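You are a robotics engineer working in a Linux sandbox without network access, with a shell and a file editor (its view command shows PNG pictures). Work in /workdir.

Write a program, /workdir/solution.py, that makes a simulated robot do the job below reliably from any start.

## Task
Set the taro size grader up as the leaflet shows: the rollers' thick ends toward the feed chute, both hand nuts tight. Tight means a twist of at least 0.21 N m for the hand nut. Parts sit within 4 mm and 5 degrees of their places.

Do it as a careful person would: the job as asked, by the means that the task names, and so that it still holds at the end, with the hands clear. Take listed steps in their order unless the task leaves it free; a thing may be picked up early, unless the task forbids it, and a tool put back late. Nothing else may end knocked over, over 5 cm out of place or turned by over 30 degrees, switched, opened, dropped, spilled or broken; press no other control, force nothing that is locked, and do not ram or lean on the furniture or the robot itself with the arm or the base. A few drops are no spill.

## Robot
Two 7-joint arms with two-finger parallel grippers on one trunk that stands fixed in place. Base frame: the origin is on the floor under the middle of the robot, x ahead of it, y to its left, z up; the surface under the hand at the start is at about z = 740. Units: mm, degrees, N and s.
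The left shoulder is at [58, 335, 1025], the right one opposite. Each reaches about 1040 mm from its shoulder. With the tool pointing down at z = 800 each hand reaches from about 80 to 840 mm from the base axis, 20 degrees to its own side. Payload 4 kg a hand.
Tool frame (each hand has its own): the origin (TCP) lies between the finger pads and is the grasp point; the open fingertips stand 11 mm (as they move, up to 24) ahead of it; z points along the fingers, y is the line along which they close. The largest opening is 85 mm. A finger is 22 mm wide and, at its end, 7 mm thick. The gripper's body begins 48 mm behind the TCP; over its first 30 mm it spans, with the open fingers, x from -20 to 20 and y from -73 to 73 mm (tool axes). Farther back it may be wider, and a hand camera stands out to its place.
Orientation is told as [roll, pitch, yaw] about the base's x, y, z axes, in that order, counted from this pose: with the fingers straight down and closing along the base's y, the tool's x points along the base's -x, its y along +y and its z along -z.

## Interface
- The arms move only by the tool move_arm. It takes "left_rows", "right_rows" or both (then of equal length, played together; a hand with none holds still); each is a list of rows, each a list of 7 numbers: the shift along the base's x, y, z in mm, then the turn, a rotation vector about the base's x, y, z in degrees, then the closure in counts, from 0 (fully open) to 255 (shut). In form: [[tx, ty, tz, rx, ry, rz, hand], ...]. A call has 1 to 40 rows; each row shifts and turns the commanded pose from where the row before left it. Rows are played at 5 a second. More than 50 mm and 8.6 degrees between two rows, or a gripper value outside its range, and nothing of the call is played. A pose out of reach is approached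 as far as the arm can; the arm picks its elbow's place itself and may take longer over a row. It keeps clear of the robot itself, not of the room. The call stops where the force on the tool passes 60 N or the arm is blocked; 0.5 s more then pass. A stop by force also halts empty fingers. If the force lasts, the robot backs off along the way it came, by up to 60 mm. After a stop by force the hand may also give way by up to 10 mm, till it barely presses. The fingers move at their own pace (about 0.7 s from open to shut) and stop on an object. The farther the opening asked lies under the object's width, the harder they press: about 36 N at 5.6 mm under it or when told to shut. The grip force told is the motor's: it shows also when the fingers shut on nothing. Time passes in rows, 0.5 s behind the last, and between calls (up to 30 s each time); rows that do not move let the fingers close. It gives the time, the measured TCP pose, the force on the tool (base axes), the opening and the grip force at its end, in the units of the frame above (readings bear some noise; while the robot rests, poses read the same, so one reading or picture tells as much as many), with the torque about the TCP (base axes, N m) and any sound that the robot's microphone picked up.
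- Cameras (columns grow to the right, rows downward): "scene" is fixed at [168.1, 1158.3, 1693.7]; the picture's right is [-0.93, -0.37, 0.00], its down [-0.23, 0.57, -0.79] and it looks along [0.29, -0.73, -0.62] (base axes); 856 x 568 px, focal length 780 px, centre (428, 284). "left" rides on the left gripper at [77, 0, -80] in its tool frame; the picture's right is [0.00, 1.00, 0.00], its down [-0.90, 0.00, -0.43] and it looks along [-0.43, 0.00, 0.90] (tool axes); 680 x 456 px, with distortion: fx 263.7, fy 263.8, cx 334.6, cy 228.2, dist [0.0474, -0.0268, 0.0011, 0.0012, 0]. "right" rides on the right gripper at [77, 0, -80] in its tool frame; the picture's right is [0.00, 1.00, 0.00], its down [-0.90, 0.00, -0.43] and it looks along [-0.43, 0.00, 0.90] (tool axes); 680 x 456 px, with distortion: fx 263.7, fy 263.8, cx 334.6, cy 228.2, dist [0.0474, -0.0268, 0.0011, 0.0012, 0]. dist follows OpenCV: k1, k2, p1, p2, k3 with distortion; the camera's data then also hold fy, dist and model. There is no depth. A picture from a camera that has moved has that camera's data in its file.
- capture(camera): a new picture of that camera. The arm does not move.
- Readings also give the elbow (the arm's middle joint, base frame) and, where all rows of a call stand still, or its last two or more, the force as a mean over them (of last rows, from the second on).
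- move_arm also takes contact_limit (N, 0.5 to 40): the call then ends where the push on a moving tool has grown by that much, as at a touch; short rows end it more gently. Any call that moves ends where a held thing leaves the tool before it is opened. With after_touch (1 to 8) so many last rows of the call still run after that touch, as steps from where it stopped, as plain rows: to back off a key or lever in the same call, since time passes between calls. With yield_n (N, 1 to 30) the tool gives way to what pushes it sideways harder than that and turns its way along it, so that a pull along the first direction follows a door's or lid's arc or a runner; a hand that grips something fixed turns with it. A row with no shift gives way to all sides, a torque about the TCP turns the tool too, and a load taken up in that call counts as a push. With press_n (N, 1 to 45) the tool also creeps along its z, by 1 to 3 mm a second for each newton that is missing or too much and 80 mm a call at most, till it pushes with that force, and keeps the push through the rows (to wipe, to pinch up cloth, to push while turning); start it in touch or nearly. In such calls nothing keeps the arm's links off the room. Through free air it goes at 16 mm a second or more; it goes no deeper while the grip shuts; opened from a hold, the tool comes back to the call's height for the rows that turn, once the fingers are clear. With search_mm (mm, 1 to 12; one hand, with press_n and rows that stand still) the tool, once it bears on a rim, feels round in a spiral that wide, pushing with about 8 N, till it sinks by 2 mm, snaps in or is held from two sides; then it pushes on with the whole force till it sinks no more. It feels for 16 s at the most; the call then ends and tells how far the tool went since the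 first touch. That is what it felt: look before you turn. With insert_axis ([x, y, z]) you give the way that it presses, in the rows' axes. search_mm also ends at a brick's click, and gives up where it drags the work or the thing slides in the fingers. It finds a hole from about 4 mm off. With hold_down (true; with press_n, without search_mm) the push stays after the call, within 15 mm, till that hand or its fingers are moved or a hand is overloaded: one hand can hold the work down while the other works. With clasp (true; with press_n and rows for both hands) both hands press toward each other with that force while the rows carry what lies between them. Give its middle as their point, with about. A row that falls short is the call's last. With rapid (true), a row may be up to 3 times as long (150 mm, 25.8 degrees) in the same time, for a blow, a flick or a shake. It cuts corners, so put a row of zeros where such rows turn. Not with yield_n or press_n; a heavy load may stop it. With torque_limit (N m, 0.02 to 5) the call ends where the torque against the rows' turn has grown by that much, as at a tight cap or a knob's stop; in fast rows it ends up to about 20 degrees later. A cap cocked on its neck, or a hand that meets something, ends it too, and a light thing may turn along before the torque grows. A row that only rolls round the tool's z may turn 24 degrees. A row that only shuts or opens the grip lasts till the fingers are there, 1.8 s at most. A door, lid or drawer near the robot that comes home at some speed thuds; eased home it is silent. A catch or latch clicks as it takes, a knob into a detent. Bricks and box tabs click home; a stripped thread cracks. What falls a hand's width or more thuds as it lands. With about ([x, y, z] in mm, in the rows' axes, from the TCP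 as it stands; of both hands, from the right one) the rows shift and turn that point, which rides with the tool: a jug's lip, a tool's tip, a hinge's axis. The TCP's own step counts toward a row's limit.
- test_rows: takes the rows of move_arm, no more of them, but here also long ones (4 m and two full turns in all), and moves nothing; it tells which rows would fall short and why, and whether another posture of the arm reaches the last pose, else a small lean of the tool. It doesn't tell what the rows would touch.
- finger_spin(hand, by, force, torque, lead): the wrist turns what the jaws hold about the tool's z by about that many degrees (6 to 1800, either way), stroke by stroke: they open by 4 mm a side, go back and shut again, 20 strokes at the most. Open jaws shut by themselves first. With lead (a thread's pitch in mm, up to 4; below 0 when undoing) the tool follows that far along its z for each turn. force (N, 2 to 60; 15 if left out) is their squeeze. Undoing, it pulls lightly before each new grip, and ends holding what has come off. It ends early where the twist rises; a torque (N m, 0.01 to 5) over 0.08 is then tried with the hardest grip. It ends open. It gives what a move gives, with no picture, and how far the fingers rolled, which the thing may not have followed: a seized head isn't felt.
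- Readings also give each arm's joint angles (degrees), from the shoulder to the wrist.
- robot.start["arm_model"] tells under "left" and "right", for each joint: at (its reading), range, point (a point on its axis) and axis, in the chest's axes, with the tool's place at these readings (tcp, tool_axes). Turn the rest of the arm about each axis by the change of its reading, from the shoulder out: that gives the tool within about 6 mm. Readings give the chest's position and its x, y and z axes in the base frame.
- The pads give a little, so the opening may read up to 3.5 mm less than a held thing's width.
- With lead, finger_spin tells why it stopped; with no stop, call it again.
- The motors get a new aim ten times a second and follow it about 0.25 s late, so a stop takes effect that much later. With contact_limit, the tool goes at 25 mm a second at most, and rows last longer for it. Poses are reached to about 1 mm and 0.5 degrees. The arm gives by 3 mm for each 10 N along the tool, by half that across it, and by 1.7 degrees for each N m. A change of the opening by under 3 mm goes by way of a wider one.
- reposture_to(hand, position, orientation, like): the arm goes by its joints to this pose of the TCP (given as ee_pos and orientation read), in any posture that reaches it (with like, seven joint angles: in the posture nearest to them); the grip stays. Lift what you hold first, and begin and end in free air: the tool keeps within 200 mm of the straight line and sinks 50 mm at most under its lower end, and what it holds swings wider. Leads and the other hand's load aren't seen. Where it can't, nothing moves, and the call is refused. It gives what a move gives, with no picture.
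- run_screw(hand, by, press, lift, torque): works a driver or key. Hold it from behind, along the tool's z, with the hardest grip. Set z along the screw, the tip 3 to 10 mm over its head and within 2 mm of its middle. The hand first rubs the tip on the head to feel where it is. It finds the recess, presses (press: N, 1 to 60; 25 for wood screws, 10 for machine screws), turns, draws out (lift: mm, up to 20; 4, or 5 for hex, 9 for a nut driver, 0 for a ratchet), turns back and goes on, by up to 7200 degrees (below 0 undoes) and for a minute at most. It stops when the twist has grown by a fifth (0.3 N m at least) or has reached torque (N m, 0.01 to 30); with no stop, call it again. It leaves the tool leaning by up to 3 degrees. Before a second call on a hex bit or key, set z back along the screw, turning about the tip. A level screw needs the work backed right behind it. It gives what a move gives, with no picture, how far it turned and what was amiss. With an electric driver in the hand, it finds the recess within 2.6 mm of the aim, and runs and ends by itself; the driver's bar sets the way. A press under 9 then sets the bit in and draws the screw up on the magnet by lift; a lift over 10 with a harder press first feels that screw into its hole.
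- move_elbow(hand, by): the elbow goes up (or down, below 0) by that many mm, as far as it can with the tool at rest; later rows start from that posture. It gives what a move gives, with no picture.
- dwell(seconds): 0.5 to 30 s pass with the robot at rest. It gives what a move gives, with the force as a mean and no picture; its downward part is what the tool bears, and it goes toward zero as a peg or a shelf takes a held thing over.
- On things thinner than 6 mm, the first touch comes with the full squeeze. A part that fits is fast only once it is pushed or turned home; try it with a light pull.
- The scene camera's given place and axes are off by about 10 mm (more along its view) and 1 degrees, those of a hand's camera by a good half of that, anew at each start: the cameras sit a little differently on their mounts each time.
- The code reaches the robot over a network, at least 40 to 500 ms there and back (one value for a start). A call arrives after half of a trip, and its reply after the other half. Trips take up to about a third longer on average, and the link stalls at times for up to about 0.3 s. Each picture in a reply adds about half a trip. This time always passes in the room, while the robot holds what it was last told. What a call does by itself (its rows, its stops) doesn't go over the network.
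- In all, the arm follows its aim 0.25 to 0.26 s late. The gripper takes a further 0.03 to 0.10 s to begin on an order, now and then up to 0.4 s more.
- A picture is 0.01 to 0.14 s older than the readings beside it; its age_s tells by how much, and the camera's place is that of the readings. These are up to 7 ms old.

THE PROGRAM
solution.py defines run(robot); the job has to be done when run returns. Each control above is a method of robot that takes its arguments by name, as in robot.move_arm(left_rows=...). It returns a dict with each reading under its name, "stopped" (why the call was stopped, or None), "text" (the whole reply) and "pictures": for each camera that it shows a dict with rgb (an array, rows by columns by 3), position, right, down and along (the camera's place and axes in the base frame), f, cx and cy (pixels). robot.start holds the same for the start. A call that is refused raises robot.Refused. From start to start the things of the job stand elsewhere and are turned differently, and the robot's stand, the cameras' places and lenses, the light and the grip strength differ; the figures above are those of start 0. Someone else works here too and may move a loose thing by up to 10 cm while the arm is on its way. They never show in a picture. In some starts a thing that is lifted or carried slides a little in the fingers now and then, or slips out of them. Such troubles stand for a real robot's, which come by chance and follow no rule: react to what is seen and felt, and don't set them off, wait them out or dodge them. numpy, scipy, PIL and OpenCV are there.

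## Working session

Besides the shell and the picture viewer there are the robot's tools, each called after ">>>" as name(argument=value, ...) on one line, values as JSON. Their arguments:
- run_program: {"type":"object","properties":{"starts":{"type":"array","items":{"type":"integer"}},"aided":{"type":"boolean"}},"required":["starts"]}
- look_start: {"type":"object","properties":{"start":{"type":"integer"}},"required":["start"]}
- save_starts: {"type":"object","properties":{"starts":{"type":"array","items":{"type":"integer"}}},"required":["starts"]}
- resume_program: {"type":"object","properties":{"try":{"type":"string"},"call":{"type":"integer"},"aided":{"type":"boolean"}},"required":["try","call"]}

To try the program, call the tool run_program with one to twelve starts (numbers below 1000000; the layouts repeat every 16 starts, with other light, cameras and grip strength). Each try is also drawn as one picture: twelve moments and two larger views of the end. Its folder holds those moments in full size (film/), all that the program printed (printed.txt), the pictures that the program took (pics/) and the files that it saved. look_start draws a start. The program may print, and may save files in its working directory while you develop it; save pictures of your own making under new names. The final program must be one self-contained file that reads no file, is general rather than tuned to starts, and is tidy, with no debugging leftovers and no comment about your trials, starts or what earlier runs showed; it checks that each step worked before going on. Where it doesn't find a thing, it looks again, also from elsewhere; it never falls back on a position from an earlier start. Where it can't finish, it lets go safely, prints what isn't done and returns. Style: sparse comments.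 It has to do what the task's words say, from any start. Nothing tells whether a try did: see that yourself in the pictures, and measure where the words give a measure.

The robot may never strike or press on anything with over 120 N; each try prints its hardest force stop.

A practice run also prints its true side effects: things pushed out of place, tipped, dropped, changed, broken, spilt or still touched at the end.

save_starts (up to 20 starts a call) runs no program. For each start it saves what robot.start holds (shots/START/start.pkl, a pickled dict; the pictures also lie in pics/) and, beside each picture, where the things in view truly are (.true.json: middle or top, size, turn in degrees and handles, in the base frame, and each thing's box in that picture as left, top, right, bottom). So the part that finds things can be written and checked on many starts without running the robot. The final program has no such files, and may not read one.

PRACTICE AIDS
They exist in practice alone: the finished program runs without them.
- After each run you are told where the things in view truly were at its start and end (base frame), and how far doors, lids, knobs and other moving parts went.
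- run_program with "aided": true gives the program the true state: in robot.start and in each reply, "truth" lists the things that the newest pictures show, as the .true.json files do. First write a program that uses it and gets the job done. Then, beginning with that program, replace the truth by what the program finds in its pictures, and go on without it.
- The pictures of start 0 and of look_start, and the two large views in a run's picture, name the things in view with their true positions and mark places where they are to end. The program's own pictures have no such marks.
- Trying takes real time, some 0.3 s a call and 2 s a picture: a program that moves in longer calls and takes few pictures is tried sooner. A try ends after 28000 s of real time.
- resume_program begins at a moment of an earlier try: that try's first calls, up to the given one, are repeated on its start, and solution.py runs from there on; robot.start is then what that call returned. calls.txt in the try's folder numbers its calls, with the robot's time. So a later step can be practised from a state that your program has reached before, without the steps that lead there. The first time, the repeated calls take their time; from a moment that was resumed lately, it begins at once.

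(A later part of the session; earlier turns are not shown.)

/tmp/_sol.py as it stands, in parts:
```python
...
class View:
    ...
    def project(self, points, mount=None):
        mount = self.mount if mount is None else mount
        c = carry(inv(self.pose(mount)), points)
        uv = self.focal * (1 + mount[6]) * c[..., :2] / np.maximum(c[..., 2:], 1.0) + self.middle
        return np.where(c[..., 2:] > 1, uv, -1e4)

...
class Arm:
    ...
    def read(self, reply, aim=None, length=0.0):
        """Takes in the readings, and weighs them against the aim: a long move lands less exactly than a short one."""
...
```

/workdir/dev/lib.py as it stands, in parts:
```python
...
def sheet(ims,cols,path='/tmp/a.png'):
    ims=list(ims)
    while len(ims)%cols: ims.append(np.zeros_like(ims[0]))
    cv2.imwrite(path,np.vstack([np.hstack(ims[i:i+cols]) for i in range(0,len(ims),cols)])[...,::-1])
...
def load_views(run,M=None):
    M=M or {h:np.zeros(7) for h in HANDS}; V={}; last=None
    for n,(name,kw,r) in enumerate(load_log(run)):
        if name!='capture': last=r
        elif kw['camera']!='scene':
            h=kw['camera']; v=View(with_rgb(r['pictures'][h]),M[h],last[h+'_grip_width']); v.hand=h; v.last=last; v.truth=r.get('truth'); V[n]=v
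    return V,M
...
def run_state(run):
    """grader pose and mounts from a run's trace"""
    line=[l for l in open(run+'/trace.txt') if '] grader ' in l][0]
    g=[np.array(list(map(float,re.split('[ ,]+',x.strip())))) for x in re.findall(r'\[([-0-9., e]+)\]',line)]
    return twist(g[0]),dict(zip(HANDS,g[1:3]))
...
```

```bash
cd /workdir; cat dev/lib.py dev/ed.py dev/rec.py dev/run1.py; ls runs/019_start51 | head; ls runs/019_start51/pics | wc -l; df -h /workdir | tail -1
```

```text
import pickle, glob, os
_src=''.join(open(f).read() for f in sorted(glob.glob('/workdir/src/[a-y]_*.py')))
open('/tmp/_sol.py','w').write(_src)
exec(compile(_src,'/tmp/_sol.py','exec'))
def overlay(view,items,scale=2,blockers=(),crop=None):
    im=cv2.resize(np.clip(view.rgb*170,0,255).astype(np.uint8),None,fx=scale,fy=scale,interpolation=cv2.INTER_CUBIC)
    cl=cv2.resize(view.clear(),None,fx=scale,fy=scale); cs,_=cv2.findContours(cl,cv2.RETR_LIST,cv2.CHAIN_APPROX_NONE); cv2.drawContours(im,cs,-1,(0,90,255),1)
    U=[]
    for m,T in items:
        idx,uv,n,b=visible_edges(view,m,T,blockers)
        if not len(idx): continue
        off,st=find_edges(view,m.colour[idx],uv,n,b,2); U.append(uv)
        for p,o,s,bb in zip(uv,off,st,b):
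            q=((p+.5)*scale-.5)*16
            cv2.circle(im,(int(q[0]),int(q[1])),14,((0,255,0) if bb else (0,255,255)) if abs(o)<1 and s>.02 else (255,0,255),-1,cv2.LINE_AA,4)
    if crop and U:
        U=np.vstack(U)*scale; c=(U.min(0)+U.max(0))/2
        im=cv2.getRectSubPix(im,crop,(float(int(c[0]))+.5,float(int(c[1]))+.5))
    elif crop: im=cv2.resize(im,crop)
    return im
def sheet(ims,cols,path='/tmp/a.png'):
    ims=list(ims)
    while len(ims)%cols: ims.append(np.zeros_like(ims[0]))
    cv2.imwrite(path,np.vstack([np.hstack(ims[i:i+cols]) for i in range(0,len(ims),cols)])[...,::-1])
def load005():
    S=pickle.load(open('/workdir/runs/005_start0/shots.pkl','rb'))
    names=sorted(glob.glob('/workdir/runs/005_start0/pics/*_left.png'))[1:]+sorted(glob.glob('/workdir/runs/005_start0/pics/*_right.png'))[1:]
    M={h:np.zeros(7) for h in HANDS}
    return {int(n.split('/')[-1][:3]):View(s['pic'],M[s['hand']],s['w']) for n,s in zip(names,S)},M
def fit_dims(build,d,free,poses,views,blockers=(),iters=4,sig=2.0,spread=ON_TABLE,calibrate=False,reaches=(3,2,2)):
    """poses: list of pose, views: list of list"""
    d=dict(d)
    for it in range(iters):
        m=build(d); A=[];R=[];W=[]
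        for k,(T,vs) in enumerate(zip(poses,views)):
            r=fit(m,T,vs,spread,reaches,blockers,calibrate=calibrate); poses[k]=r.pose
        ms=[]
        for key in free:
            m2=build({**d,key:d[key]+0.01})
            from scipy.spatial import cKDTree
            f=lambda q:np.c_[q.points,q.along,q.first,q.second]
            dist,j=cKDTree(f(m2)).query(f(m)); dp=(m2.points[j]-m.points)/0.01; dp[dist>0.03]=0
            ms.append(dp)
        for T,vs in zip(poses,views):
            for v in vs:
                idx,uv,n,b=visible_edges(v,m,T,blockers)
                if not len(idx): continue
                off,st=find_edges(v,m.colour[idx],uv,n,b,2.5)
                A.append(np.array([((v.project(carry(T,m.points[idx]+0.01*dp[idx]))-uv)*n).sum(1)/0.01 for dp in ms]).T); R.append(off); W.append(ramp(st,.015,.15))
        A=np.vstack(A);R=np.concatenate(R);W=np.concatenate(W); x=np.zeros(len(free))
        for sc in (1.5,1,.6,.6):
            w=W/(1+((R-A@x)/sc)**2); H=A.T@(A*w[:,None])+np.eye(len(free))/sig**2; x=np.linalg.solve(H,A.T@(w*R))
        for key,dx in zip(free,x): d[key]=round(float(d[key]+dx),2)
        print(it,'match',round(r.match,3),'rms',np.sqrt((w*(R-A@x)**2).sum()/w.sum()).round(3),'maxstep',abs(x).max().round(2))
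    print(d); return d

import json
from PIL import Image
def load_log(run):
    out=[]
    with open(run+'/log.pkl','rb') as f:
        while True:
            try: out.append(pickle.load(f))
            except (EOFError,pickle.UnpicklingError): break
    files=[p for p in sorted(glob.glob(run+'/pics/*.png'),key=lambda p:int(p.split('/')[-1].split('_')[0])) if not p.split('/')[-1].startswith('000_')]
    k=0
    for name,kw,r in out:
        for c,p in r.get('pictures',{}).items():
            if name=='start': p['file']=f'{run}/pics/000_{c}.png'
            else: p['file']=files[k] if k<len(files) else None; k+=1
    return out
def with_rgb(p): return {**p,'rgb':np.array(Image.open(p['file']).convert('RGB'))}
def load_views(run,M=None):
    M=M or {h:np.zeros(7) for h in HANDS}; V={}; last=None
    for n,(name,kw,r) in enumerate(load_log(run)):
        if name!='capture': last=r
        elif kw['camera']!='scene':
            h=kw['camera']; v=View(with_rgb(r['pictures'][h]),M[h],last[h+'_grip_width']); v.hand=h; v.last=last; v.truth=r.get('truth'); V[n]=v
    return V,M
np.set_printoptions(precision=2,suppress=True,linewidth=180)
def survey(run):
    V,M=load_views(run); vs=list(V.values())
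    T=find_grader([vs[2],vs[1]])
    r=fit(GRADER,T,vs[1:7]+vs[9:15],reaches=(10,6,4,2.5,2),calibrate=True)
    return V,M,r
def trace(*a): print(*a)
class FakeRobot:
    def __init__(s,run):
        s.log=load_log(run); s.n=0; s.start=s._get(0); s.last=s.start; s.Refused=RuntimeError
    def _get(s,n):
        r=dict(s.log[n][2]); r['pictures']={c:with_rgb(p) for c,p in r['pictures'].items()}; return r
    def __getattr__(s,name):
        def call(**kw):
            s.n+=1
            if s.n>=len(s.log): raise EOFError('end of log')
            assert s.log[s.n][0]==name,(s.n,name,s.log[s.n][0])
            r=s._get(s.n)
            if name!='capture': s.last=r
            return r
        return call
import re
def run_state(run):
    """grader pose and mounts from a run's trace"""
    line=[l for l in open(run+'/trace.txt') if '] grader ' in l][0]
    g=[np.array(list(map(float,re.split('[ ,]+',x.strip())))) for x in re.findall(r'\[([-0-9., e]+)\]',line)]
    return twist(g[0]),dict(zip(HANDS,g[1:3]))
KINDS={'green grade cup':CUPS[3],'yellow grade cup':CUPS[2],'orange grade cup':CUPS[1],'red grade cup':CUPS[0],'stepped roller':ROLLER,'keeper bar':BAR,'hand nut':NUT,'feed chute':CHUTE}
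def true_parts(truth):
    out=[]
    for t in truth:
        if t['name'] in KINDS:
            k=KINDS[t['name']]; T=at(*t['centre'],t['yaw']+90)@at(*-k.model.centre); out.append((k,T,t['tilt']))
    return out
def sub(p, a, b, count=1):
    p='/workdir/src/'+p; s=open(p).read()
    assert a in s, (p, a)
    open(p,'w').write(s.replace(a,b,count))
def cut(p, a, b, new):
    p='/workdir/src/'+p; s=open(p).read(); i=s.index(a); j=s.index(b,i) if b else len(s)
    open(p,'w').write(s[:i]+new+s[j:])


# ---- development only
import pickle, time, traceback
np.set_printoptions(precision=2, suppress=True, linewidth=250)
_T = open('trace.txt', 'w'); _R = []
def trace(*a):
    print(f'[{_R[0].n} t={_R[0].last["t"]:.0f} cpu={time.process_time():.0f}]' if _R else '', *a, file=_T, flush=True)
def fmt(T):
    y, l = yaw_and_lean(T); return '(%d,%d,%d y%d l%d,%d)' % (*T[:3, 3], y, *l)
FIRST_STEP = 0
class Recorder:
    def __init__(s, robot):
        s._r = robot; s.start = robot.start; s.Refused = robot.Refused; s.log = []; s.last = robot.start
        s._f = open('log.pkl', 'wb'); s._put('start', {}, robot.start); s.n = 0; _R.append(s)
    def _put(s, name, kw, reply):
        r = dict(reply)
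        r['pictures'] = {c: {k: v for k, v in p.items() if k != 'rgb'} for c, p in reply.get('pictures', {}).items()}
        pickle.dump((name, kw, r), s._f); s._f.flush()
    def __getattr__(s, name):
        def call(**kw):
            reply = getattr(s._r, name)(**kw); s.n += 1
            s._put(name, kw, reply)
            if name != 'capture': s.last = reply
            extra = [l for l in reply.get('text', '').split('\n') if l and not l.startswith(('left_', 'right_', 't:', 'chest', 'left joints allow', 'right joints allow', 'truth', 'hardest press', 'stops so far'))]
            if name == 'move_elbow': extra = [l for l in extra if 'out of reach' not in l]
            if name != 'capture' and (extra or reply.get('stopped')):
                trace('   *', name, {k: v for k, v in kw.items() if not k.endswith('rows')}, ' | '.join(extra).replace('; the commanded pose now lies on the row\'s line, as far along as the tool got', '').replace('the force on the tool changed by as much as was asked', 'touch'))
            return reply
        return call
def run(robot):
    try:
        print(Job(Recorder(robot)).work())
    except Exception:
        trace(traceback.format_exc()); print(traceback.format_exc()[-300:])
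calls.txt
film
film.png
log.pkl
pics
printed.txt
solution.py
trace.txt
314
/dev/vda        252G  3.5G   78G   5% /
```

```bash
cd /workdir; grep -n -E "hand nut|SETBACK|PLAN" runs/019_start51/printed.txt | grep -v "there hand" | sed -n 1,400p | cut -c1-220 | tail -120
```

```text
19:['hand nut', 'hand nut', 'feed chute']
```

```bash
cd /workdir; grep -n -E "hand nut|SETBACK|PLAN" runs/019_start51/trace.txt | grep -v "there hand" | awk -F'[][]' '{split($2,a," "); if (a[1]>350 && a[1]<470) print}' | cut -c1-200 | head -150
```

```text
188:[360 t=876 cpu=245]   rate hand nut 6 [471.93 150.76 740.    -0.    -0.     0.09] m 0.50 w 0.41 c 0.58 n 300 delta [ 0.3   2.31  0.   -0.    0.   -0.  ]
189:[360 t=876 cpu=245]   rate hand nut 4 [471.88 150.57 740.    -0.     0.     0.09] m 0.45 w 0.36 c 0.59 n 300 delta [ 0.25  2.12  0.   -0.    0.    0.  ]
190:[360 t=876 cpu=246]   rate hand nut 4 [472.05 150.61 740.    -0.    -0.     0.09] m 0.45 w 0.35 c 0.58 n 300 delta [-2.88 -0.15  0.    0.    0.    0.  ]
191:[360 t=876 cpu=246]   rate hand nut 4 [471.86 150.68 740.    -0.    -0.     0.09] m 0.50 w 0.42 c 0.59 n 300 delta [ 2.93 -0.09  0.    0.    0.   -0.  ]
192:[360 t=876 cpu=246]   rate hand nut 4 [472.06 150.72 740.    -0.     0.     0.09] m 0.46 w 0.36 c 0.58 n 300 delta [ 0.13 -3.05  0.    0.    0.    0.  ]
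193:[360 t=876 cpu=246]   rate hand nut 4 [471.88 150.57 740.    -0.     0.     0.09] m 0.44 w 0.33 c 0.59 n 300 delta [-0.04  2.8   0.    0.    0.   -0.  ]
194:[360 t=876 cpu=247]   rate hand nut 6 [555.65 198.2  879.66   0.1    1.48 -21.6 ] m 0.19 w 0.11 c -0.00 n 300 delta [-0.49  2.28  1.27  0.02  1.67  0.  ]
195:[360 t=876 cpu=247]   rate hand nut 6 [623.76 205.32 873.69   2.55   2.8    0.09] m 0.24 w 0.16 c 0.00 n 298 delta [ 0.21  0.64 -1.61  2.55  2.8  -0.  ]
196:[360 t=876 cpu=250]   rate hand nut 4 [468.49 164.23 754.97  90.28  16.49  13.85] m 0.89 w 0.62 c 0.82 n 265 delta [ 0.19  0.17 -0.01  0.41 -0.31  0.  ]
197:[360 t=876 cpu=250]   rate hand nut 4 [476.23 141.52 754.41 -81.93  58.23  83.8 ] m 0.88 w 0.58 c 0.83 n 250 delta [ 0.2   0.19  0.23  1.3  -1.78  0.  ]
198:[360 t=876 cpu=251]   rate hand nut 4 [476.22 141.5  754.39 -52.5  -77.84 -57.63] m 0.90 w 0.62 c 0.83 n 248 delta [-0.06  0.1   0.04  0.66  0.29  0.  ]
199:[360 t=876 cpu=251]   rate hand nut 4 [468.49 164.23 754.97  84.38 -60.23  82.55] m 0.89 w 0.62 c 0.83 n 265 delta [ 0.25  0.11 -0.03  1.12 -0.86 -0.  ]
200:[360 t=876 cpu=252]   rate hand nut 4 [ 468.43  164.22  755.01  -20.55  118.59 -115.76] m 0.90 w 0.52 c 0.82 n 261 delta [-0.44 -0.26 -0.04 -1.02  2.03  0.  ]
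201:[360 t=876 cpu=252]   rate hand nut 4 [ 472.54  150.02  765.3  -129.41  120.44    4.62] m 0.53 w 0.44 c 0.59 n 300 delta [ 0.27  0.67 -0.49  3.88 -0.24 -0.  ]
202:[360 t=876 cpu=257] PLAN hand nut right stage (467,150,771 y-71 l7,-16) -> (455,152,773 y-90 l0,0) 41
203:[363 t=902 cpu=258]   rate hand nut 6 [475.83 141.07 754.6  -86.94  43.35  70.72] m 0.75 w 0.71 c 0.73 n 102 delta [-0.36  0.42 -0.27 -0.09  0.29 -0.  ]
204:[363 t=902 cpu=258]   rate hand nut 4 [475.84 141.08 754.59 -86.95  43.34  70.74] m 0.75 w 0.71 c 0.73 n 102 delta [-0.35  0.42 -0.27 -0.1   0.28 -0.  ]
205:[363 t=902 cpu=259]   rate hand nut 4 [476.17 140.89 754.29 -87.2   43.43  70.64] m 0.77 w 0.73 c 0.74 n 102 delta [-0.48  2.55  0.7  -0.12  0.22 -0.  ]
206:[363 t=902 cpu=259]   rate hand nut 4 [475.38 141.26 755.25 -87.19  43.52  70.55] m 0.77 w 0.73 c 0.73 n 102 delta [ 0.13 -2.56 -0.65 -0.05  0.29 -0.  ]
207:[363 t=902 cpu=259]   rate hand nut 4 [475.56 141.36 755.2  -87.18  43.42  70.66] m 0.76 w 0.72 c 0.73 n 102 delta [-0.97  0.89 -2.47 -0.12  0.2  -0.  ]
208:[363 t=902 cpu=259]   rate hand nut 4 [475.94 140.82 754.4  -87.27  43.49  70.58] m 0.78 w 0.74 c 0.74 n 102 delta [ 0.55 -0.88  2.56 -0.13  0.31 -0.  ]
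213:[371 t=918 cpu=260]   fast hand nut [-0.    0.09  0.01  0.02 -0.02  0.01] m 0.83 w 0.85 n 64 c 0.70
215:[384 t=952 cpu=263]   rate hand nut 6 [449.92 150.44 740.    -0.    -0.   -26.55] m 0.47 w 0.42 c 0.61 n 264 delta [ 2.49  0.16  0.    0.   -0.   -0.  ]
216:[384 t=952 cpu=264]   rate hand nut 4 [449.98 149.88 740.    -0.    -0.   -26.55] m 0.48 w 0.43 c 0.60 n 264 delta [ 2.78 -0.32  0.    0.   -0.   -0.  ]
217:[384 t=952 cpu=264]   rate hand nut 4 [449.92 149.56 740.    -0.    -0.   -26.55] m 0.48 w 0.45 c 0.61 n 266 delta [-2.3  -2.13  0.    0.   -0.   -0.  ]
218:[384 t=952 cpu=264]   rate hand nut 4 [449.99 149.79 740.    -0.    -0.   -26.55] m 0.49 w 0.44 c 0.61 n 266 delta [ 3.03  0.79  0.    0.   -0.   -0.  ]
219:[384 t=952 cpu=265]   rate hand nut 4 [449.84 150.38 740.    -0.    -0.   -26.55] m 0.47 w 0.41 c 0.61 n 264 delta [ 1.29 -2.77  0.   -0.    0.   -0.  ]
220:[384 t=952 cpu=265]   rate hand nut 4 [449.95 149.5  740.    -0.    -0.   -26.55] m 0.49 w 0.47 c 0.60 n 266 delta [-0.91  1.86  0.    0.   -0.   -0.  ]
221:[384 t=952 cpu=265]   rate hand nut 6 [450.17 140.27 754.35 -69.    68.47  69.99] m 0.85 w 0.68 c 0.83 n 254 delta [ 0.93  4.83  0.27 -0.44 -0.82 -0.  ]
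222:[384 t=952 cpu=266]   rate hand nut 6 [625.63 205.07 874.11  -0.42   0.34   0.09] m 0.14 w 0.03 c 0.00 n 104 delta [ 2.08  0.38 -1.19 -0.42  0.34  0.  ]
223:[384 t=952 cpu=266]   rate hand nut 4 [450.13 140.28 754.38 -68.97  68.42  70.03] m 0.89 w 0.72 c 0.83 n 238 delta [ 0.91  4.87  0.28 -0.46 -0.87 -0.  ]
224:[384 t=952 cpu=274] PLAN hand nut left stage (449,168,765 y-89 l-44,0) -> (560,325,768 y90 l-45,0) 47
225:[386 t=966 cpu=274]   rate hand nut 6 [450.53 139.67 754.78 -80.   -46.58 -46.65] m 0.89 w 0.86 c 0.57 n 98 delta [ 0.54  0.13 -0.61 -0.06 -0.04 -0.  ]
226:[386 t=966 cpu=274]   rate hand nut 4 [450.53 139.67 754.78 -80.   -46.59 -46.65] m 0.89 w 0.86 c 0.57 n 98 delta [ 0.55  0.13 -0.61 -0.06 -0.04 -0.  ]
227:[386 t=966 cpu=274]   rate hand nut 4 [450.59 139.5  754.76 -80.06 -46.65 -46.6 ] m 0.89 w 0.86 c 0.57 n 98 delta [-1.48 -2.54 -0.15 -0.01 -0.09 -0.  ]
228:[386 t=966 cpu=274]   rate hand nut 4 [450.48 139.53 754.77 -80.12 -46.58 -46.68] m 0.89 w 0.86 c 0.56 n 98 delta [ 1.48  2.55 -0.16 -0.11 -0.03  0.  ]
229:[386 t=966 cpu=275]   rate hand nut 4 [450.52 141.03 755.3  -80.04 -46.58 -46.66] m 0.81 w 0.79 c 0.57 n 98 delta [ 0.47 -0.3  -1.63 -0.04 -0.   -0.  ]
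230:[386 t=966 cpu=275]   rate hand nut 4 [450.55 137.94 754.21 -80.14 -46.65 -46.61] m 0.88 w 0.85 c 0.56 n 98 delta [-0.49  0.32  1.26 -0.09 -0.13 -0.  ]
234:[400 t=996 cpu=276]   fast hand nut [-0.15  0.06 -0.01  0.   -0.   -0.  ] m 1.00 w 1.00 n 45 c 0.75
236:[406 t=1008 cpu=277]   rate hand nut 6 [560.33 317.78 740.     0.     0.   120.  ] m 0.73 w 0.69 c 0.55 n 98 delta [ 2.24 -1.67 -0.    0.   -0.   -0.  ]
237:[406 t=1008 cpu=277]   rate hand nut 4 [560.32 317.8  740.    -0.     0.   120.  ] m 0.71 w 0.67 c 0.53 n 98 delta [ 2.26 -1.67 -0.    0.    0.   -0.  ]
238:[406 t=1008 cpu=277]   rate hand nut 4 [560.4  317.79 740.     0.     0.   120.  ] m 0.74 w 0.69 c 0.55 n 98 delta [ 1.47  2.53 -0.    0.    0.    0.  ]
239:[406 t=1008 cpu=277]   rate hand nut 4 [560.32 317.8  740.     0.     0.   120.  ] m 0.71 w 0.67 c 0.53 n 98 delta [-1.48 -2.6  -0.    0.    0.    0.  ]
240:[406 t=1008 cpu=277]   rate hand nut 4 [560.33 317.79 740.     0.     0.   120.  ] m 0.72 w 0.68 c 0.53 n 98 delta [-2.59  1.49 -0.    0.   -0.    0.  ]
241:[406 t=1008 cpu=277]   rate hand nut 4 [560.39 317.79 740.     0.     0.   120.  ] m 0.74 w 0.69 c 0.51 n 98 delta [ 2.57 -1.56 -0.    0.   -0.    0.  ]
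242:[406 t=1008 cpu=284] PLAN hand nut left seat (560,317,768 y-150 l0,0) -> (623,204,903 y-149 l0,0) 47
243:[411 t=1025 cpu=285]   rate hand nut 6 [562.53 317.44 740.    -0.     0.    -0.  ] m 0.67 w 0.60 c 0.59 n 98 delta [ 2.13 -0.35 -0.   -0.    0.   -0.  ]
244:[411 t=1025 cpu=285]   rate hand nut 4 [562.52 317.3  740.    -0.     0.    -0.  ] m 0.64 w 0.62 c 0.60 n 100 delta [ 2.12 -0.49 -0.   -0.    0.    0.  ]
245:[411 t=1025 cpu=285]   rate hand nut 4 [562.58 317.38 740.    -0.     0.    -0.  ] m 0.76 w 0.70 c 0.59 n 98 delta [-2.95 -0.06 -0.   -0.    0.    0.  ]
246:[411 t=1025 cpu=285]   rate hand nut 4 [562.54 317.3  740.    -0.     0.    -0.  ] m 0.64 w 0.62 c 0.58 n 100 delta [ 3.   -0.14 -0.   -0.    0.   -0.  ]
247:[411 t=1025 cpu=285]   rate hand nut 4 [562.51 317.29 740.    -0.     0.    -0.  ] m 0.65 w 0.62 c 0.58 n 100 delta [-0.02 -3.14 -0.   -0.    0.    0.  ]
248:[411 t=1025 cpu=285]   rate hand nut 4 [562.6  317.36 740.    -0.     0.    -0.  ] m 0.79 w 0.74 c 0.57 n 98 delta [ 0.07  2.92 -0.   -0.    0.   -0.  ]
252:[420 t=1043 cpu=287]   fast hand nut [ 0.17 -0.09 -0.07 -0.01 -0.01 -0.  ] m 0.32 w 0.10 n 63 c 0.29
253:[420 t=1043 cpu=289]   slid hand nut [-2.91 -1.59 -5.81 -1.37  2.4  -0.03] m 0.69 w 0.49 n 68 c 0.58
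254:[422 t=1047 cpu=290]   fast hand nut [-0.04  0.03  0.02 -0.    0.01 -0.01] m 0.62 w 0.41 n 68 c 0.54
272:[439 t=1478 cpu=293] SETBACK the nut does not tighten
273:[448 t=1493 cpu=295]   rate hand nut 6 [624.58 204.87 870.07   0.02  -1.21   0.11] m 0.82 w 0.65 c 0.65 n 264 delta [ 0.43 -0.14 -5.27  0.02 -1.21  0.  ]
274:[448 t=1493 cpu=296]   rate hand nut 6 [624.58 204.86 870.07  -0.01  -1.2    0.09] m 0.83 w 0.65 c 0.66 n 264 delta [ 1.03  0.17 -5.23 -0.01 -1.2   0.  ]
275:[448 t=1493 cpu=296]   rate hand nut 4 [624.55 204.81 870.08  -0.19  -1.12   0.11] m 0.84 w 0.66 c 0.66 n 264 delta [ 0.39 -0.2  -5.27 -0.19 -1.12  0.  ]
276:[448 t=1493 cpu=296]   rate hand nut 4 [624.64 204.83 870.04  -0.08  -1.41   0.09] m 0.83 w 0.63 c 0.66 n 264 delta [-2.94 -0.02  0.02 -0.07 -0.22  0.  ]
277:[448 t=1493 cpu=296]   rate hand nut 4 [624.63 204.84 870.04  -0.03  -1.4    0.09] m 0.82 w 0.65 c 0.65 n 264 delta [ 3.05 -0.02 -0.1  -0.02 -0.2   0.  ]
278:[448 t=1493 cpu=297]   rate hand nut 4 [624.64 204.85 870.04  -0.02  -1.4    0.09] m 0.83 w 0.63 c 0.65 n 264 delta [ 0.05 -3.   -0.03 -0.01 -0.2   0.  ]
279:[448 t=1493 cpu=297]   rate hand nut 4 [624.64 204.83 870.04  -0.1   -1.4    0.09] m 0.83 w 0.63 c 0.66 n 264 delta [ 0.06  2.97 -0.04 -0.09 -0.2   0.  ]
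280:[448 t=1493 cpu=299]   rate hand nut 4 [ 624.09  204.8   894.   -179.06   16.11   -1.71] m 0.92 w 0.70 c 0.65 n 251 delta [-0.28  0.25 -0.06  2.14  1.79  0.  ]
281:[448 t=1493 cpu=300]   rate hand nut 4 [624.58 204.69 870.    -1.08  -0.87  67.67] m 0.82 w 0.59 c 0.65 n 264 delta [-0.83 -0.37 -0.   -1.33  2.77 -0.  ]
282:[448 t=1493 cpu=300]   rate hand nut 4 [622.18 192.96 882.84 -83.95 -67.69 -70.99] m 0.56 w 0.32 c 0.42 n 216 delta [-0.05 -0.16  0.33 -1.35 -6.73  0.  ]
283:[448 t=1493 cpu=301]   rate hand nut 4 [630.75 194.79 882.17 -89.7   50.93  95.19] m 0.49 w 0.31 c 0.45 n 242 delta [ 0.55  0.72 -0.01  3.37 -2.09  0.  ]
284:[448 t=1493 cpu=301]   rate hand nut 4 [624.09 204.78 894.01  63.3  167.4    0.89] m 0.89 w 0.69 c 0.64 n 252 delta [ 0.6   0.25 -0.03  2.15 -4.92  0.  ]
285:[448 t=1493 cpu=302]   rate hand nut 4 [ 624.53  204.69  870.01    1.66   -0.53 -179.03] m 0.78 w 0.55 c 0.66 n 264 delta [-1.83  1.83  0.32  6.68  6.48 -0.01]
286:[448 t=1493 cpu=302]   rate hand nut 4 [629.44 194.04 883.87 -91.42  58.94  86.13] m 0.44 w 0.29 c 0.44 n 253 delta [  0.59  -3.34  -1.27 -14.45   0.96   0.  ]
287:[448 t=1493 cpu=303]   rate hand nut 4 [625.92 216.52 880.2   71.45  63.75 -76.84] m 0.48 w 0.27 c 0.44 n 227 delta [ 1.36  1.75 -0.22  7.45 -0.87 -0.  ]
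288:[448 t=1493 cpu=304]   rate hand nut 4 [ 626.4   216.31  879.16  -11.59 -110.92  132.64] m 0.60 w 0.41 c 0.43 n 220 delta [-0.19  1.3  -0.13  3.19  0.97 -0.  ]
289:[448 t=1493 cpu=304]   rate hand nut 4 [617.57 214.03 881.74  36.46  77.88 -46.04] m 0.50 w 0.34 c 0.43 n 256 delta [ 0.06  0.92  0.73  4.57 -3.84  0.  ]
290:[448 t=1493 cpu=305]   rate hand nut 4 [630.4  194.42 884.36 -48.93 -86.01 -45.31] m 0.49 w 0.34 c 0.44 n 256 delta [ 0.94  1.29 -0.02  5.39 -2.94  0.  ]
291:[448 t=1493 cpu=305]   rate hand nut 4 [618.38 215.47 882.89  91.38 -54.1   89.25] m 0.49 w 0.30 c 0.45 n 244 delta [ 0.26  2.    0.17 11.19 -2.3   0.  ]
292:[448 t=1493 cpu=306]   rate hand nut 4 [631.66 195.59 882.52 -40.78 -83.08 -40.37] m 0.46 w 0.27 c 0.45 n 244 delta [-0.24 -1.48 -0.38 -7.54  1.83  0.  ]
293:[448 t=1493 cpu=306]   rate hand nut 4 [612.93 208.06 880.15  12.35  81.54 -12.42] m 0.52 w 0.35 c 0.36 n 229 delta [ 1.78 -1.16  0.59 -5.13 -4.73 -0.01]
294:[448 t=1493 cpu=311] PLAN hand nut left seat (624,204,898 y-179 l0,-1) -> (623,204,903 y60 l0,0) 47
295:[451 t=1517 cpu=312]   rate hand nut 6 [624.48 204.4  870.36  -1.16  -0.47 120.1 ] m 0.80 w 0.76 c 0.65 n 98 delta [-0.32  0.27  0.28  0.06 -0.09 -0.  ]
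296:[451 t=1517 cpu=312]   rate hand nut 4 [624.48 204.4  870.36  -1.16  -0.47 120.1 ] m 0.79 w 0.75 c 0.65 n 98 delta [-0.32  0.27  0.28  0.06 -0.09 -0.  ]
297:[451 t=1517 cpu=312]   rate hand nut 4 [624.89 204.38 870.96  -1.02  -0.49 120.11] m 0.74 w 0.72 c 0.63 n 98 delta [ 1.27  2.24  0.65  0.04 -0.1  -0.  ]
298:[451 t=1517 cpu=312]   rate hand nut 4 [624.17 204.42 870.11  -1.02  -0.41 120.11] m 0.80 w 0.76 c 0.64 n 98 delta [-1.33 -2.33 -0.3   0.1  -0.07 -0.  ]
299:[451 t=1517 cpu=312]   rate hand nut 4 [624.49 204.47 870.5   -1.    -0.53 120.11] m 0.78 w 0.74 c 0.64 n 98 delta [-2.55  1.45  0.13  0.03 -0.13 -0.  ]
300:[451 t=1517 cpu=313]   rate hand nut 4 [624.56 204.33 870.58  -1.06  -0.38 120.1 ] m 0.78 w 0.74 c 0.64 n 98 delta [ 2.49 -1.54  0.22  0.1  -0.03 -0.  ]
313:[459 t=1767 cpu=313] SETBACK the nut does not tighten
314:[468 t=1782 cpu=315]   rate hand nut 6 [623.68 205.72 870.15   0.61  -0.58   0.12] m 0.86 w 0.77 c 0.65 n 268 delta [-0.08  0.9  -5.15  0.61 -0.58 -0.  ]
315:[468 t=1782 cpu=316]   rate hand nut 6 [623.69 205.71 870.15   0.6   -0.59   0.09] m 0.86 w 0.77 c 0.66 n 268 delta [ 0.14  1.03 -5.15  0.6  -0.59 -0.  ]
316:[468 t=1782 cpu=316]   rate hand nut 4 [623.39 206.35 874.45   3.05   0.49   0.12] m 0.53 w 0.35 c 0.51 n 264 delta [-0.37  1.53 -0.85  3.05  0.49  0.  ]
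317:[468 t=1782 cpu=316]   rate hand nut 4 [623.73 205.76 870.13   0.76  -0.72   0.09] m 0.86 w 0.74 c 0.66 n 268 delta [-2.96  0.05  0.01  0.16 -0.13 -0.  ]
318:[468 t=1782 cpu=316]   rate hand nut 4 [623.71 205.74 870.13   0.69  -0.68   0.09] m 0.86 w 0.78 c 0.65 n 268 delta [ 3.02  0.02 -0.05  0.1  -0.09  0.  ]
319:[468 t=1782 cpu=317]   rate hand nut 4 [623.72 205.78 870.14   0.84  -0.7    0.09] m 0.86 w 0.74 c 0.66 n 268 delta [ 0.03 -2.93  0.02  0.24 -0.11 -0.  ]
320:[468 t=1782 cpu=317]   rate hand nut 4 [623.72 205.73 870.12   0.71  -0.71   0.09] m 0.86 w 0.75 c 0.66 n 268 delta [ 0.04  3.02 -0.06  0.11 -0.12 -0.  ]
321:[468 t=1782 cpu=320]   rate hand nut 4 [623.74 205.78 870.14   0.23  -1.18  74.79] m 0.84 w 0.69 c 0.65 n 268 delta [ 0.    0.02  0.13  0.14 -0.2  -0.  ]
322:[468 t=1782 cpu=320]   rate hand nut 4 [ 623.47  205.32  894.04  -73.51 -163.89   -2.66] m 0.90 w 0.71 c 0.65 n 251 delta [ 0.14  0.05 -0.03  0.81 -1.34 -0.  ]
323:[468 t=1782 cpu=321]   rate hand nut 4 [623.75 205.82 870.14  -0.88  -1.6  161.08] m 0.83 w 0.67 c 0.63 n 266 delta [-0.63  0.48  0.1   1.4   2.26  0.  ]
324:[468 t=1782 cpu=321]   rate hand nut 4 [ 623.48  205.38  894.03 -150.99   95.73    0.79] m 0.89 w 0.79 c 0.66 n 255 delta [ 0.33  0.2  -0.03  1.03 -2.37 -0.  ]
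325:[468 t=1782 cpu=322]   rate hand nut 4 [623.4  217.52 879.4   61.31  65.4  -74.19] m 0.53 w 0.28 c 0.48 n 230 delta [ 2.11  0.82 -0.16  3.   -3.34  0.  ]
326:[468 t=1782 cpu=322]   rate hand nut 4 [623.44 193.99 882.91 -76.83 -74.51 -65.6 ] m 0.53 w 0.33 c 0.48 n 232 delta [-0.06  1.75 -1.4   7.44 -4.81 -0.  ]
327:[468 t=1782 cpu=323]   rate hand nut 4 [624.54 194.87 878.85 -63.49  60.74  79.81] m 0.50 w 0.29 c 0.51 n 276 delta [  3.93   0.67   0.16   5.51 -10.54   0.01]
328:[468 t=1782 cpu=323]   rate hand nut 4 [615.13 213.76 879.31  92.63 -37.12 107.78] m 0.49 w 0.34 c 0.50 n 250 delta [-1.86 -1.13  0.67 -6.27  4.25  0.  ]
329:[468 t=1782 cpu=323]   rate hand nut 4 [631.2  197.12 878.8  -32.5  -73.85 -40.26] m 0.56 w 0.36 c 0.51 n 263 delta [-2.64  2.22  0.1  11.61  8.13  0.04]
330:[468 t=1782 cpu=324]   rate hand nut 4 [615.36 214.78 882.17 101.28 -48.23  98.75] m 0.49 w 0.29 c 0.47 n 243 delta [-0.39  1.58  0.4   6.56  0.08 -0.  ]
331:[468 t=1782 cpu=324]   rate hand nut 4 [631.3  197.17 878.94 -88.99  40.46 107.49] m 0.55 w 0.35 c 0.50 n 260 delta [ 3.33 -1.36  0.29 -8.21 -9.5   0.02]
332:[468 t=1782 cpu=325]   rate hand nut 4 [ 632.46  200.72  884.94 -124.11   34.21   96.49] m 0.46 w 0.22 c 0.50 n 235 delta [-0.95  0.67 -0.71  3.11  8.63 -0.01]
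333:[468 t=1782 cpu=325]   rate hand nut 4 [623.84 217.74 879.47  64.87 -60.59  68.77] m 0.52 w 0.25 c 0.48 n 225 delta [-2.62  0.16 -0.18  1.67  5.83 -0.  ]
334:[468 t=1782 cpu=326]   rate hand nut 4 [631.92 197.36 882.84 -39.06 -89.28 -32.08] m 0.47 w 0.28 c 0.49 n 251 delta [ 0.13 -0.67  0.13 -2.7  -2.97 -0.  ]
335:[468 t=1782 cpu=330] PLAN hand nut left seat (623,205,898 y-179 l0,0) -> (623,204,903 y-89 l0,0) 47
```

```bash
cd /workdir; cat > dev/tn0.py <<'E'
exec(open('/workdir/dev/lib.py').read())
run='runs/019_start51'
g,M=run_state(run)
V,M=load_views(run,M)
def crop(v,c,s=70):
    uv=v.project(np.array([c],float))[0]
    im=np.clip(v.rgb*170,0,255).astype(np.uint8)
    return cv2.resize(cv2.getRectSubPix(im,(s,s),tuple(map(float,uv))),(280,280),interpolation=cv2.INTER_CUBIC)
ims=[]
print([n for n in V if 340<n<452])
for n in V:
    if 348<n<364: ims.append(crop(V[n],(472,152,755)))
    elif 376<n<387: ims.append(crop(V[n],(450,150,755)))
    elif 404<n<412: ims.append(crop(V[n],(561,317,752)))
    elif 440<n<452: ims.append(crop(V[n],(624,204,882)))
sheet(ims,6)
E
OMP_NUM_THREADS=1 python3 dev/tn0.py
```

```text
[355, 357, 360, 363, 371, 380, 382, 384, 386, 400, 406, 411, 420, 422, 444, 446, 448, 451]
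```

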